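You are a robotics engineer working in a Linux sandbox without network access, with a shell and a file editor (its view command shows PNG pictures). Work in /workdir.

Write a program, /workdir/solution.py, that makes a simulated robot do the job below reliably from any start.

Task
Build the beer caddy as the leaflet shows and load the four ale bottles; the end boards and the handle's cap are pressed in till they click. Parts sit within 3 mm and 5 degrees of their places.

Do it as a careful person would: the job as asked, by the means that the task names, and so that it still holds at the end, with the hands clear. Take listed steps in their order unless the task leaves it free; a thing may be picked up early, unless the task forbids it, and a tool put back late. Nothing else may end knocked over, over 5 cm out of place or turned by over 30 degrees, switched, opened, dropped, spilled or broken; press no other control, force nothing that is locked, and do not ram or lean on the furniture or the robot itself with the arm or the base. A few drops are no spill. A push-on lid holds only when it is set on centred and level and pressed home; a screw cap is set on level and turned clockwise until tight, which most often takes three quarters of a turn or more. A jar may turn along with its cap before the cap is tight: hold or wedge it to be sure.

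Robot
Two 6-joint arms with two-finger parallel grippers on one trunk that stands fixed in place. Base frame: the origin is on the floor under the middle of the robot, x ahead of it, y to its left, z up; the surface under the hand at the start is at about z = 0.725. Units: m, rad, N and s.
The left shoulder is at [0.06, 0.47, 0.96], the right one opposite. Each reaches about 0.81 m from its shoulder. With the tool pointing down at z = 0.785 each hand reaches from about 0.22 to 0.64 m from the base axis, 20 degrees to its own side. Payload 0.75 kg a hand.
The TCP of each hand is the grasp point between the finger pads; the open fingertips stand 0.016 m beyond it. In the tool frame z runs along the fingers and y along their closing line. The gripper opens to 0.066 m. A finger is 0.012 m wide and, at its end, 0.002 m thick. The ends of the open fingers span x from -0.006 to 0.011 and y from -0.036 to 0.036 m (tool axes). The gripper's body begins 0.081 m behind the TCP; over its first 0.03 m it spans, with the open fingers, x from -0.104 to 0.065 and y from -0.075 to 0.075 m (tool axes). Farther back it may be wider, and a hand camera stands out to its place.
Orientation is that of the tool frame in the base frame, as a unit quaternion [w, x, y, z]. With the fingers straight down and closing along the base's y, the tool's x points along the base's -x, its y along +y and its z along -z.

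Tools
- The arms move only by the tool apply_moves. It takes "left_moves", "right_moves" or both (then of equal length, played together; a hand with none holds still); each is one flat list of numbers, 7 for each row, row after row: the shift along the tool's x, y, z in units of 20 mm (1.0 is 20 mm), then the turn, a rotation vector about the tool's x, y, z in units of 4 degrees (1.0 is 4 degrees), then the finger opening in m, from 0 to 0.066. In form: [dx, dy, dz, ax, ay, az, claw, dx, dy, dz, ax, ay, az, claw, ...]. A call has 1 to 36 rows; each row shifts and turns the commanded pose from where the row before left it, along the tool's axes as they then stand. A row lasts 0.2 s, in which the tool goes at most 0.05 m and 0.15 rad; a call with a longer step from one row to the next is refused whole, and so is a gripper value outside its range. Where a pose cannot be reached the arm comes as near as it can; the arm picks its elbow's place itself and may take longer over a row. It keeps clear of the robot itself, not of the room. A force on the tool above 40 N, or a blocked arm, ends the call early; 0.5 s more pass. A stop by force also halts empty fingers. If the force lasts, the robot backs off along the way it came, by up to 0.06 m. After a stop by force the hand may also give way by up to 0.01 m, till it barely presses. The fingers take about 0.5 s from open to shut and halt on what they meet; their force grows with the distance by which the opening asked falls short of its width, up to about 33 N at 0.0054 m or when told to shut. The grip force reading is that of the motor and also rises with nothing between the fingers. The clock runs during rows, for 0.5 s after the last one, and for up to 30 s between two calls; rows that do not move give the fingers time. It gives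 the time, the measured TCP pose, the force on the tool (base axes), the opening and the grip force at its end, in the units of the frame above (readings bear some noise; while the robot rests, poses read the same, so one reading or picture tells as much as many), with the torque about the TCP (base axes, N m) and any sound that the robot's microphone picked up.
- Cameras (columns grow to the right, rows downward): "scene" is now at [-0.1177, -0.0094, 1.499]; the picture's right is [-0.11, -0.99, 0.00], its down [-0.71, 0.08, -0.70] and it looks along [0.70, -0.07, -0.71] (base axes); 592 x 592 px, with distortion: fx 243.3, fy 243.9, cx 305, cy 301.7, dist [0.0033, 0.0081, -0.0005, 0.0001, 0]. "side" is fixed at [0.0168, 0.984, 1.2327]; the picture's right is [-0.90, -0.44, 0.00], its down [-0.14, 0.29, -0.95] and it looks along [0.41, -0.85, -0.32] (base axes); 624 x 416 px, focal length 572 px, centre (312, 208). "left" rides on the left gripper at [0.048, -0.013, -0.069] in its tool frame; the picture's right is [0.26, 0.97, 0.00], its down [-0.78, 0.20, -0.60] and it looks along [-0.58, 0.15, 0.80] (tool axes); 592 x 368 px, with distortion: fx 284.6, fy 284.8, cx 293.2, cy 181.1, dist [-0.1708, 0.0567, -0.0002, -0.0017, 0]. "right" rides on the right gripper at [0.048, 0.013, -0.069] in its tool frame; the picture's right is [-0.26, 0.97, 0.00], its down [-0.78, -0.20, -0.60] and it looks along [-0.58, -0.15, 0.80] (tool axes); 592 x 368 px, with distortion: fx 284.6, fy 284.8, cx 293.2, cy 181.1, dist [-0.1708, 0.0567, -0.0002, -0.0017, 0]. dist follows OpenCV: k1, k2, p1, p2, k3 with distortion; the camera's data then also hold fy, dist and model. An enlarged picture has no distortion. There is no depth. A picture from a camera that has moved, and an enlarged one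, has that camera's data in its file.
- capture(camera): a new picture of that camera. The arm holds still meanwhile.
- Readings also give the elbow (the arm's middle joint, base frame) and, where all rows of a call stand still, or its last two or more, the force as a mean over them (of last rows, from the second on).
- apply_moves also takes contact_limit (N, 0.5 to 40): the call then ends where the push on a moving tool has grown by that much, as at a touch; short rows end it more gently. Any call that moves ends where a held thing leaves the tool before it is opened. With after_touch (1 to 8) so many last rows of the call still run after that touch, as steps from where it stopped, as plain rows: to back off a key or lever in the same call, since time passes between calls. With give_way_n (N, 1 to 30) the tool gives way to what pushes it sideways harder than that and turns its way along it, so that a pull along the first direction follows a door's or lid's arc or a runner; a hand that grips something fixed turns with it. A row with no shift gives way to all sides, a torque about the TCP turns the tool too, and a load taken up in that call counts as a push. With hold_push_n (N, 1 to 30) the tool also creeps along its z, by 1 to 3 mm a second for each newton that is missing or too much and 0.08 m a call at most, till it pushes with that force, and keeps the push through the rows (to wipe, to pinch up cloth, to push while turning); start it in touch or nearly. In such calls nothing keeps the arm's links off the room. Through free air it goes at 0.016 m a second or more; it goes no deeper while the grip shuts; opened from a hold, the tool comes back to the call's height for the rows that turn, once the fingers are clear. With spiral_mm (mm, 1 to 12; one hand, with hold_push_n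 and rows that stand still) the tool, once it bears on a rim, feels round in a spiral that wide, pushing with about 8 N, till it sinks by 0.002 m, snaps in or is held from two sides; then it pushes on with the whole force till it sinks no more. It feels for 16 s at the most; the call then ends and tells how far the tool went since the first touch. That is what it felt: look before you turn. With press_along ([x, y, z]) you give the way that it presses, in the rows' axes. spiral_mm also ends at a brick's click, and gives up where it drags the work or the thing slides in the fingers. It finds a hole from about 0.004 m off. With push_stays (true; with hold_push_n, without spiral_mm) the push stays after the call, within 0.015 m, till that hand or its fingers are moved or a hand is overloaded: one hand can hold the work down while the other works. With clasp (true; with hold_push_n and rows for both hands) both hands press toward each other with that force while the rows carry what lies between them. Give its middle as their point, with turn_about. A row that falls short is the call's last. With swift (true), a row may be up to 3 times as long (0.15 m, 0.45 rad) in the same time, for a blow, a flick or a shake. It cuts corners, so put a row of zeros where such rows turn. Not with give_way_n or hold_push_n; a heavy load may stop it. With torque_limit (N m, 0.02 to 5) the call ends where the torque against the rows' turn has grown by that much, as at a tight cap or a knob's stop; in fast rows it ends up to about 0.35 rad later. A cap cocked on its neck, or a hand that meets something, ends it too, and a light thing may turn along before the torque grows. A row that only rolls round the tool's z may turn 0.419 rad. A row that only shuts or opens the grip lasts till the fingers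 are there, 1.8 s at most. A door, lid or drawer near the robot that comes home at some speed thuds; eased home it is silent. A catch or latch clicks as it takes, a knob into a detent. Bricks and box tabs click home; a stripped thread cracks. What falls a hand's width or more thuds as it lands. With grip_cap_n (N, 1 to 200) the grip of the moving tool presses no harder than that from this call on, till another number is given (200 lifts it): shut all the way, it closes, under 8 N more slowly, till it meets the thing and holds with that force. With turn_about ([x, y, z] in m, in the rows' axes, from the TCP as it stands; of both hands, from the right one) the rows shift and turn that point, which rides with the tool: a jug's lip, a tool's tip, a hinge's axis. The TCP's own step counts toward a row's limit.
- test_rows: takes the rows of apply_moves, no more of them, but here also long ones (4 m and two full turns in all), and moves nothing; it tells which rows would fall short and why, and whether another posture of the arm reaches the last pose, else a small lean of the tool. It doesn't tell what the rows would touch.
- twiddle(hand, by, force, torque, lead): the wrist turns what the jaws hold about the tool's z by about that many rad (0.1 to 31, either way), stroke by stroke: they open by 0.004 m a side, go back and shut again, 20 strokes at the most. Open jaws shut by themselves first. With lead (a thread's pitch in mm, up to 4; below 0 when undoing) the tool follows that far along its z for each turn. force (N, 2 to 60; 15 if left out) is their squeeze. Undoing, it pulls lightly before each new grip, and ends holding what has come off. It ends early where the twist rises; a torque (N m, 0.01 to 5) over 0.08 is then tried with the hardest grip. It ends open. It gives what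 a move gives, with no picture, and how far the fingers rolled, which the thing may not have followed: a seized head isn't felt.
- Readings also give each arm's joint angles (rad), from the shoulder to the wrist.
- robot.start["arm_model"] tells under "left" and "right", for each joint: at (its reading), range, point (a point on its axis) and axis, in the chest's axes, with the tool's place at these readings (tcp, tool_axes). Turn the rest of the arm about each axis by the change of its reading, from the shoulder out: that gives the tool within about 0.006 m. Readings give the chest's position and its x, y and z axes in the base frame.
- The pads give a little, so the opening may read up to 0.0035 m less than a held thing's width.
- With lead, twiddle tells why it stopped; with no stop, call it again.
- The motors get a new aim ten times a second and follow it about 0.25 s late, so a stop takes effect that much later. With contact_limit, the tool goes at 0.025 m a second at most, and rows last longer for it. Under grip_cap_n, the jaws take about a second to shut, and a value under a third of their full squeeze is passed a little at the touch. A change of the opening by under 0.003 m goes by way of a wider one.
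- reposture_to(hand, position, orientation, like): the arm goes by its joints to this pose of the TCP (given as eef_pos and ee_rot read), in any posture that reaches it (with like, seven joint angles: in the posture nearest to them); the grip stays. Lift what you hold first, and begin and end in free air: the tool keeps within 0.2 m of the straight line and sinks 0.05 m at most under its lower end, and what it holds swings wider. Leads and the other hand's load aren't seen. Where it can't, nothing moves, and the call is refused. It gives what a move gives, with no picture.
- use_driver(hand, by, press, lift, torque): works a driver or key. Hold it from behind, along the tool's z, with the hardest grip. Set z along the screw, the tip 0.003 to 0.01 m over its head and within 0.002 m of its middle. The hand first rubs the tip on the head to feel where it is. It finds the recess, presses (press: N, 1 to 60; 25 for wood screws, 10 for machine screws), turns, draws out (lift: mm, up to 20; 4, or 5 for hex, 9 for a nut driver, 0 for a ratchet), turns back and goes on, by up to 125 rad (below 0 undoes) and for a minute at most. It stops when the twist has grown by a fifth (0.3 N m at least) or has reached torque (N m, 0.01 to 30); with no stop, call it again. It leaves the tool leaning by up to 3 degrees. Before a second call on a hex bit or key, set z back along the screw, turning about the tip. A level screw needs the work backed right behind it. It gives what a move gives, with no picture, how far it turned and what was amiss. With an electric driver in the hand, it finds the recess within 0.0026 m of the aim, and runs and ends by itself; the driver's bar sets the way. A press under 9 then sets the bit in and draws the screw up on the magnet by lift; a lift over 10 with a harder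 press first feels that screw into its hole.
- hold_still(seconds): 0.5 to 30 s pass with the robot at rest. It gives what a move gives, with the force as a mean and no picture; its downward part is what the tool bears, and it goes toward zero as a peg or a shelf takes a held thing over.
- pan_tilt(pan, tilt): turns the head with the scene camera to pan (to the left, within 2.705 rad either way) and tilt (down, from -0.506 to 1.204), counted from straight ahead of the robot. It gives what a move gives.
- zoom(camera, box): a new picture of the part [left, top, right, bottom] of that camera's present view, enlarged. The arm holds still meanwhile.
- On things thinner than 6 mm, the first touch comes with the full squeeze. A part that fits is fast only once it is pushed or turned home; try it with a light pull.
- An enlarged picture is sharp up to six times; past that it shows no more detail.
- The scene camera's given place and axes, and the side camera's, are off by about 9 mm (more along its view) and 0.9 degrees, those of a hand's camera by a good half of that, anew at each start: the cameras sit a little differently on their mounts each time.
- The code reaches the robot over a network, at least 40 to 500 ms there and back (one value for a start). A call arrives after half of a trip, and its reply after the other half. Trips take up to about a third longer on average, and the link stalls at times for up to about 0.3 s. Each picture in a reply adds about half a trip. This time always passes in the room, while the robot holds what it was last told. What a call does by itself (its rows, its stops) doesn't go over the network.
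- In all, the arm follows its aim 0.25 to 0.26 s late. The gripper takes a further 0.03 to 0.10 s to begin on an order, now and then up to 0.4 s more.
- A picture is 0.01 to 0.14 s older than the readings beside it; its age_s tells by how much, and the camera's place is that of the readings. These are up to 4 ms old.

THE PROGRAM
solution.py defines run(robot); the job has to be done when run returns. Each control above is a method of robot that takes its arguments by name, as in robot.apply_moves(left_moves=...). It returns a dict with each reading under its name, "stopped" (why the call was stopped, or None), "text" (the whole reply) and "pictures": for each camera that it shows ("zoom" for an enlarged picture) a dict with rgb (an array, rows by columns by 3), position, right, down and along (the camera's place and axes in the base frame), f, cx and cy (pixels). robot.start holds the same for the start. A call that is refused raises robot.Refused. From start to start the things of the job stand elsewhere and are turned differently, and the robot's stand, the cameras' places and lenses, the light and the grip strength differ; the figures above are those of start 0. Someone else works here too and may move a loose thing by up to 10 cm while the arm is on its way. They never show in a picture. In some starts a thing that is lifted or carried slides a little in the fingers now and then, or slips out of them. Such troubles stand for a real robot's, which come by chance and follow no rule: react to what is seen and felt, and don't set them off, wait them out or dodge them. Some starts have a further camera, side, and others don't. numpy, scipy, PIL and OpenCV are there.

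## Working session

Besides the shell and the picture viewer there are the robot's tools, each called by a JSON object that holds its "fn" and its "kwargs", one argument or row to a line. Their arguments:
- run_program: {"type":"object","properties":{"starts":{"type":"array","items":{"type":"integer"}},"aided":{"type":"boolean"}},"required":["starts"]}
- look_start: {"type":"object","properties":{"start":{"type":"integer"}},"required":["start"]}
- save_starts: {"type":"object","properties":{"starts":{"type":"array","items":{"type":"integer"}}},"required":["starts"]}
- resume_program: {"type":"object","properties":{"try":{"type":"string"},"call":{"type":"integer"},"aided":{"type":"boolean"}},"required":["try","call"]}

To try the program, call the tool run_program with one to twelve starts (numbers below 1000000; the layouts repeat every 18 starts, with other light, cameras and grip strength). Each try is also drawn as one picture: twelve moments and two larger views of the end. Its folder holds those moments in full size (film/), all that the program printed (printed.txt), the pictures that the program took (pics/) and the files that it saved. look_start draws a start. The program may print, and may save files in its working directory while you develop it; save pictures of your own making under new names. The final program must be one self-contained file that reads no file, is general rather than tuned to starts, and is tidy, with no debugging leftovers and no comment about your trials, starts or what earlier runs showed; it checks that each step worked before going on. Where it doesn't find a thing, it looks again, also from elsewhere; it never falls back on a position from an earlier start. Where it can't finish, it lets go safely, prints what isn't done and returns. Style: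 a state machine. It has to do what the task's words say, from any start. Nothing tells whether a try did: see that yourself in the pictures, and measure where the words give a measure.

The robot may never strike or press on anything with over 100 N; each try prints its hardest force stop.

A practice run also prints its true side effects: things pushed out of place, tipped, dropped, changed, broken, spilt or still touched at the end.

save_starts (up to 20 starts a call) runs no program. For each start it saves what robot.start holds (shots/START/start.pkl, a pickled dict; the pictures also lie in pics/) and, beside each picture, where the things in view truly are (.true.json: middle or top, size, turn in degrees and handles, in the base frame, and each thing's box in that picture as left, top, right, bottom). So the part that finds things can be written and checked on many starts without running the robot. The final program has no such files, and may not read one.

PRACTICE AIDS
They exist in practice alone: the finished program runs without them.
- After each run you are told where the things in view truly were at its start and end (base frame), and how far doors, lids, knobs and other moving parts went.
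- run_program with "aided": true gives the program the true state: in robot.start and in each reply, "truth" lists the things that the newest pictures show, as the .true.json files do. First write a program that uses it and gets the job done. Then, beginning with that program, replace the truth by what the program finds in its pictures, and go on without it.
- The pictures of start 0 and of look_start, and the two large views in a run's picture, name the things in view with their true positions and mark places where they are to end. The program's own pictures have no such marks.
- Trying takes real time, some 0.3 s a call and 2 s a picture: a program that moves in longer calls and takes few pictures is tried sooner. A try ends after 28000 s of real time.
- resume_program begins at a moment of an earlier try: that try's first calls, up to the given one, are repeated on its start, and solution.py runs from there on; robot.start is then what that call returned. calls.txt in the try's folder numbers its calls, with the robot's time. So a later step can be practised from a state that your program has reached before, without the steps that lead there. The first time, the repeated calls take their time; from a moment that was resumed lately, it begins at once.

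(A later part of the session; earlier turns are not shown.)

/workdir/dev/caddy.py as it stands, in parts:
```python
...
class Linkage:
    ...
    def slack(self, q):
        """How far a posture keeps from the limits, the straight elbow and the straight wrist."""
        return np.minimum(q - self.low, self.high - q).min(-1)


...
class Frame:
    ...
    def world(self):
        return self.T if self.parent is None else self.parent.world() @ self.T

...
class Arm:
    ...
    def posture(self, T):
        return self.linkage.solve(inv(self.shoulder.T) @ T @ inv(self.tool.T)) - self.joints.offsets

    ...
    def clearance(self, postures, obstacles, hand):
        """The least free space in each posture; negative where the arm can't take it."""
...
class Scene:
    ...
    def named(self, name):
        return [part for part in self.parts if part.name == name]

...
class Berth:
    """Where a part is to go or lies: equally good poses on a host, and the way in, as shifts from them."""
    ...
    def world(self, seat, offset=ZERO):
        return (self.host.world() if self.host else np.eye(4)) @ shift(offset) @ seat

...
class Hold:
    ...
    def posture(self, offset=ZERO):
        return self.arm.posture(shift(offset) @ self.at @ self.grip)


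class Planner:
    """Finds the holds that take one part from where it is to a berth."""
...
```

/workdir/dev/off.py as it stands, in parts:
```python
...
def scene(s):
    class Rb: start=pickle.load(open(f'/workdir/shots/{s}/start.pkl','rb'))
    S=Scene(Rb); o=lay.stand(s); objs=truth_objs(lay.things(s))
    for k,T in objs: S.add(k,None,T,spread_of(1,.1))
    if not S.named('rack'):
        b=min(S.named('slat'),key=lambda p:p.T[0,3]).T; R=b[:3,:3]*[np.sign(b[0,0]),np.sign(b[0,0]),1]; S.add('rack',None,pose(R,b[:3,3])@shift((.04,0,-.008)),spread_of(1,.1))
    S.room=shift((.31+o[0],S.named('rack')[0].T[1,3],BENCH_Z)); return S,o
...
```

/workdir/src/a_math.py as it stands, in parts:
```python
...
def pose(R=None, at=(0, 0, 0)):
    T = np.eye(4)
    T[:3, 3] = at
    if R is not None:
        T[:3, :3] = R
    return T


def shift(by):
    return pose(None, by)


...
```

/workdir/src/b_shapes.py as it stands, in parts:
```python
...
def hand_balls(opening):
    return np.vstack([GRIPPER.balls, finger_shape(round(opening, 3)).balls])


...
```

View /workdir/start0/pics/000_scene.png

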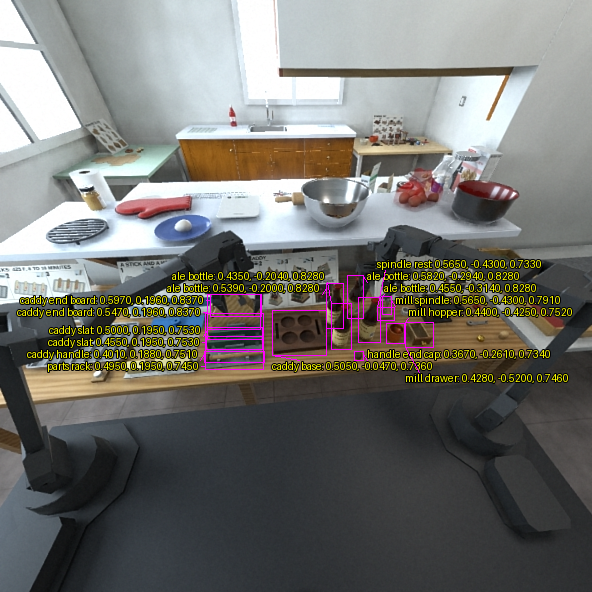

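View /workdir/start0/pics/000_side.png

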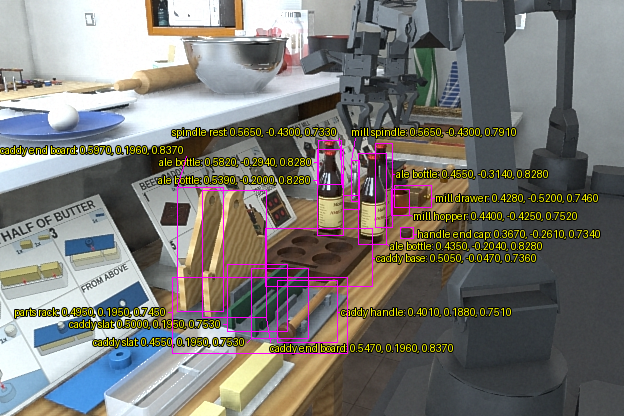

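```bash
cd /workdir/dev; cat > diag.py <<'EOF'
from off import *
def why(P,arm,berth,grips):
    hand=hand_balls(P.grips.opening)
    tools=[berth.world(berth.seats,o)[:,None]@grips for o in [ZERO,*berth.entry]]; tools+=[tools[0]@shift(-b*Z) for b in (.02,.04)]
    q=arm.posture(np.reshape(tools,(len(tools),-1,4,4))); sl=arm.linkage.slack(q); ok=(sl.min(0)>.02)&(np.ptp(q,axis=0).max(1)<1.5)
    s='%s n=%d slack ok per step %s all %d best %.2f'%(arm.side,len(ok),(sl>.02).sum(1),ok.sum(),sl.min(0).max())
    if ok.any():
        g=np.array([arm.clearance(x[ok],P.obstacles,hand) for x in q]); s+=' gaps max %s joint %.1f n %d'%((g.max(1)*1e3).round(1),g.min(0).max()*1e3,(g.min(0)>0).sum())
    return s
for s in map(int,sys.argv[1:]):
    S,o=scene(s); base,=S.named('base'); print('== layout',s,o)
    if s==0: L=S.left.linkage; print(L.lengths,L.low,L.high,L.bends,S.left.root[:3,3])
    st=shift((max(.412+o[0],.34),np.clip(0,S.room[1,3]-.25,S.room[1,3]-.218),BENCH_Z)); bottles=S.named('bottle'); print(st[:3,3])
    def do(tag,part,host,T,entry,ig=()):
        B=Berth(host,T@SYMMETRIES[part.name],[np.array(e)*MM for e in entry]); P=Planner(S,part,B,ig)
        lying=Berth(None,part.world()@SYMMETRIES[part.name],[P.lift]); print(tag)
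        for a in S.arms: print('    take',why(P,a,lying,P.grips.poses)); print('    put ',why(P,a,B,P.grips.poses))
        part.parent,part.T=host,T
    ig=bottles+S.named('cap')
    do('base',base,None,st,[(0,0,25)],ig)
    for p,y in zip(sorted(S.named('board'),key=lambda p:p.T[0,3]),(-1,1)): do('board%d'%y,p,base,shift((0,y*.082,.009)),[(0,0,40)],ig)
    for p,x in zip(sorted(S.named('slat'),key=lambda p:-p.T[0,3]),(1,-1)): do('slat%d'%x,p,base,shift((x*.0787,0,.0613)),[(0,0,65)],ig)
    H=pose(rot(X*np.pi/2),(0,.088,.195))
    for p in S.named('handle'): do('handle',p,base,shift(Y*.014)@H,[(0,205,0),(0,100,0)],ig); p.T=H
    for p in S.named('cap'): do('cap',p,base,H@shift(Z*.181),[(0,-35,0)],ig)
    for p,(x,y) in zip(bottles,((1,1),(1,-1),(-1,1),(-1,-1))): do('bottle%d%d'%(x,y),p,base,shift((x*.041,y*.035,.010)),[(18*x,0,108),(0,0,105),(0,0,50)])
EOF
python3 diag.py 0 14
```

```text
== layout 0 [0. 0.]
(0, 0.3058497997383683, 0.2999989833316107, 0, 0, 0.1997520713284346) [-2.95 -1.72  0.5  -2.95  0.25 -2.95] [2.95 1.12 3.01 2.95 2.1  2.95] [ 0.   0.2 -0.2  0.   0.   0. ] [0.06 0.47 0.96]
[ 0.41 -0.02  0.72]
base
    take left n=56 slack ok per step [0 2 2 2] all 0 best -0.01
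    put  left n=56 slack ok per step [8 8 8 8] all 8 best 0.20 gaps max [12.8 37.8 32.5 50. ] joint 12.8 n 8
    take right n=56 slack ok per step [8 8 8 8] all 8 best 0.17 gaps max [12.8 37.8 32.5 50. ] joint 12.8 n 8
    put  right n=56 slack ok per step [28 28 28 28] all 28 best 0.31 gaps max [13.5 38.5 33.5 50. ] joint 13.5 n 28
board-1
    take left n=240 slack ok per step [134 128 130 130] all 128 best 0.47 gaps max [ 6.3 18.  13.  20.2] joint 6.3 n 120
    put  left n=240 slack ok per step [ 0  0  0 20] all 0 best -0.04
    take right n=240 slack ok per step [0 0 0 0] all 0 best -0.30
    put  right n=240 slack ok per step [158 154 152 148] all 148 best 0.66 gaps max [50. 50. 50. 50.] joint 50.0 n 140
board1
    take left n=240 slack ok per step [104  98 102  98] all 94 best 0.29 gaps max [25.1 25.8 25.5 25.8] joint 13.1 n 40
    put  left n=240 slack ok per step [140 134 136 132] all 132 best 0.60 gaps max [50. 50. 50. 50.] joint 50.0 n 124
    take right n=240 slack ok per step [0 0 0 0] all 0 best -0.30
    put  right n=240 slack ok per step [84 82 88 88] all 76 best 0.22 gaps max [50. 50. 50. 50.] joint 50.0 n 74
slat1
    take left n=392 slack ok per step [298 312 296 296] all 296 best 0.43 gaps max [10.  23.  16.  22.5] joint 10.0 n 228
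    put  left n=392 slack ok per step [104 100 114 120] all 100 best 0.28 gaps max [ 1.9 21.8  3.   4.5] joint 0.4 n 2
    take right n=392 slack ok per step [0 0 0 0] all 0 best -0.30
    put  right n=392 slack ok per step [154 146 160 158] all 146 best 0.36 gaps max [19.  34.3 16.9 22.7] joint 12.9 n 26
slat-1
    take left n=392 slack ok per step [328 340 326 326] all 326 best 0.50 gaps max [14.8 43.5 22.5 38.5] joint 14.8 n 192
    put  left n=392 slack ok per step [232 224 230 224] all 220 best 0.49 gaps max [21.9 42.  27.5 33. ] joint 21.9 n 94
    take right n=392 slack ok per step [0 0 0 0] all 0 best -0.21
    put  right n=392 slack ok per step [278 276 272 266] all 266 best 0.58 gaps max [21.9 42.  27.5 33. ] joint 21.9 n 128
handle
    take left n=432 slack ok per step [168 203 164 165] all 158 best 0.56 gaps max [ 5.5 20.3 18.1 25.3] joint 5.5 n 4
    put  left n=432 slack ok per step [259 246 261 251 242] all 201 best 0.67 gaps max [ 9.7 50.  50.  25.5 44.3] joint 9.7 n 171
    take right n=432 slack ok per step [0 0 0 0] all 0 best -0.30
    put  right n=432 slack ok per step [11  0  0 14 16] all 0 best -0.30
cap
    take left n=288 slack ok per step [0 0 0 0] all 0 best -0.30
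    put  left n=288 slack ok per step [0 0 0 0] all 0 best -0.30
    take right n=288 slack ok per step [247 250 246 246] all 242 best 0.54 gaps max [ 3.5 33.5 23.5 43.5] joint 3.5 n 174
    put  right n=288 slack ok per step [243 243 237 232] all 230 best 0.73 gaps max [ 8.5 27.5 18.7 32.5] joint 8.5 n 223
bottle11
    take left n=336 slack ok per step [ 0  7 14 24] all 0 best -0.00
    put  left n=336 slack ok per step [123 112 122 128 124 126] all 104 best 0.51 gaps max [-7.6 50.  50.  29.6 -0.3  6.8] joint -7.6 n 0
    take right n=336 slack ok per step [224 223 217 207] all 201 best 0.75 gaps max [31.3 37.7 39.4 48.9] joint 31.3 n 92
    put  right n=336 slack ok per step [116  97 112 123 116 116] all 87 best 0.47 gaps max [-4.  50.  50.  22.4  4.  11.8] joint -4.0 n 0
bottle1-1
    take left n=336 slack ok per step [0 0 0 0] all 0 best -0.30
    put  left n=336 slack ok per step [100  75  81  89 101 100] all 67 best 0.34 gaps max [-10.   50.   50.   21.   -4.3   4. ] joint -11.9 n 0
    take right n=336 slack ok per step [240 235 227 227] all 224 best 0.81 gaps max [50. 50. 50. 50.] joint 50.0 n 185
    put  right n=336 slack ok per step [154 135 141 142 147 140] all 132 best 0.57 gaps max [-5.5 50.  50.  28.9  3.3  9.6] joint -5.5 n 0
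bottle-11
    take left n=336 slack ok per step [0 0 0 0] all 0 best -0.30
    put  left n=336 slack ok per step [161 163 155 158 156 153] all 145 best 0.60 gaps max [10.9 50.  50.  26.6 23.9 42.9] joint 10.9 n 64
    take right n=336 slack ok per step [164 164 158 156] all 155 best 0.60 gaps max [46.  50.  48.9 50. ] joint 46.0 n 70
    put  right n=336 slack ok per step [145 143 139 140 143 139] all 131 best 0.56 gaps max [10.9 50.  50.  28.3 24.9 42.9] joint 10.9 n 67
bottle-1-1
    take left n=336 slack ok per step [0 0 0 0] all 0 best -0.30
    put  left n=336 slack ok per step [118 121 113 117 118 116] all 109 best 0.49 gaps max [ 9.3 50.  50.  23.  18.1 28.6] joint 9.3 n 27
    take right n=336 slack ok per step [164 161 158 155] all 152 best 0.60 gaps max [50. 50. 50. 50.] joint 50.0 n 100
    put  right n=336 slack ok per step [195 190 189 189 186 182] all 171 best 0.68 gaps max [ 9.3 50.  50.  28.9 18.1 31.1] joint 9.3 n 56
== layout 14 [ 0.05 -0.05]
[ 0.46 -0.08  0.72]
base
    take left n=56 slack ok per step [0 0 0 0] all 0 best -0.30
    put  left n=56 slack ok per step [0 2 2 2] all 0 best 0.01
    take right n=56 slack ok per step [8 8 8 8] all 8 best 0.19 gaps max [12.  37.  30.7 49.5] joint 12.0 n 8
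    put  right n=56 slack ok per step [30 36 32 34] all 30 best 0.31 gaps max [13.5 38.5 33.5 50. ] joint 13.5 n 30
board-1
    take left n=240 slack ok per step [96 94 98 96] all 88 best 0.27 gaps max [ 6.5 18.2 13.2 20.3] joint 6.5 n 84
    put  left n=240 slack ok per step [0 0 0 0] all 0 best -0.30
    take right n=240 slack ok per step [0 0 0 0] all 0 best -0.30
    put  right n=240 slack ok per step [152 150 148 144] all 144 best 0.67 gaps max [50. 50. 50. 50.] joint 50.0 n 138
board1
    take left n=240 slack ok per step [ 0  6  0 16] all 0 best -0.03
    put  left n=240 slack ok per step [106 100 106 104] all 100 best 0.38 gaps max [50. 50. 50. 50.] joint 50.0 n 94
    take right n=240 slack ok per step [0 0 0 0] all 0 best -0.30
    put  right n=240 slack ok per step [100  98 100  98] all 98 best 0.34 gaps max [50. 50. 50. 50.] joint 50.0 n 92
slat1
    take left n=392 slack ok per step [228 242 232 236] all 228 best 0.29 gaps max [10.  23.  15.2 21.7] joint 10.0 n 162
    put  left n=392 slack ok per step [ 0 22 16 38] all 0 best -0.00
    take right n=392 slack ok per step [0 0 0 0] all 0 best -0.18
    put  right n=392 slack ok per step [148 138 154 154] all 138 best 0.30 gaps max [19.  34.3 16.9 21.9] joint 12.9 n 22
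slat-1
    take left n=392 slack ok per step [280 298 284 282] all 280 best 0.40 gaps max [14.8 43.5 22.5 38.5] joint 14.8 n 194
    put  left n=392 slack ok per step [144 138 150 154] all 138 best 0.40 gaps max [19.  34.3 16.9 21.9] joint 12.9 n 22
    take right n=392 slack ok per step [ 0 16  8 36] all 0 best -0.03
    put  right n=392 slack ok per step [300 294 296 288] all 288 best 0.59 gaps max [21.9 42.  27.5 33. ] joint 21.9 n 138
handle
    take left n=432 slack ok per step [155 179 155 152] all 143 best 0.49 gaps max [ 2.8 12.  11.8 17.4] joint 2.8 n 2
    put  left n=432 slack ok per step [193 245 248 191 188] all 168 best 0.53 gaps max [ 9.7 50.  50.  25.5 44.3] joint 9.7 n 141
    take right n=432 slack ok per step [0 0 0 0] all 0 best -0.30
    put  right n=432 slack ok per step [21  0  0 24 24] all 0 best -0.30
cap
    take left n=288 slack ok per step [39 50 51 58] all 38 best 0.17 gaps max [-16.3 -14.  -14.6 -11.4] joint -16.3 n 0
    put  left n=288 slack ok per step [0 0 0 0] all 0 best -0.30
    take right n=288 slack ok per step [156 172 160 164] all 156 best 0.30 gaps max [-14.8 -10.8  -8.4  -8.7] joint -14.8 n 0
    put  right n=288 slack ok per step [239 241 235 229] all 227 best 0.73 gaps max [ 8.5 27.5 18.7 32.5] joint 8.5 n 219
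bottle11
    take left n=336 slack ok per step [0 0 0 0] all 0 best -0.30
    put  left n=336 slack ok per step [76 56 69 73 84 86] all 49 best 0.32 gaps max [-11.3  50.   50.   25.5 -10.   -3. ] joint -12.0 n 0
    take right n=336 slack ok per step [197 199 188 182] all 180 best 0.67 gaps max [27.5 38.6 33.2 36.7] joint 27.5 n 57
    put  right n=336 slack ok per step [114 101 107 114 115 114] all 100 best 0.47 gaps max [-4.5 50.  50.  22.4  3.3  9.6] joint -4.5 n 0
bottle1-1
    take left n=336 slack ok per step [0 0 0 0] all 0 best -0.30
    put  left n=336 slack ok per step [33 25 32 41 44 52] all 16 best 0.17 gaps max [-12.9  43.6  44.5   7.5 -13.4  -9.2] joint -15.3 n 0
    take right n=336 slack ok per step [238 236 235 225] all 220 best 0.85 gaps max [50. 50. 50. 50.] joint 50.0 n 198
    put  right n=336 slack ok per step [149 129 148 155 150 146] all 117 best 0.56 gaps max [-5.5 50.  50.  28.9  3.3  9.6] joint -5.5 n 0
bottle-11
    take left n=336 slack ok per step [0 0 0 0] all 0 best -0.30
    put  left n=336 slack ok per step [115 115 109 118 117 117] all 95 best 0.46 gaps max [ 9.3 50.  50.  21.2 18.1 37.7] joint 9.3 n 38
    take right n=336 slack ok per step [142 140 136 135] all 132 best 0.54 gaps max [50. 50. 50. 50.] joint 50.0 n 80
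    put  right n=336 slack ok per step [156 160 152 157 149 148] all 138 best 0.60 gaps max [10.9 50.  50.  28.3 24.9 42.9] joint 10.9 n 73
bottle-1-1
    take left n=336 slack ok per step [0 0 0 0] all 0 best -0.30
    put  left n=336 slack ok per step [69 63 60 67 74 77] all 57 best 0.31 gaps max [ 7.2 50.  50.  21.1 14.4 20.3] joint 7.2 n 8
    take right n=336 slack ok per step [145 147 145 141] all 137 best 0.53 gaps max [39.5 50.  48.  50. ] joint 37.5 n 99
    put  right n=336 slack ok per step [196 185 180 194 188 178] all 175 best 0.65 gaps max [ 9.3 50.  50.  28.9 18.1 31.1] joint 9.3 n 57
```

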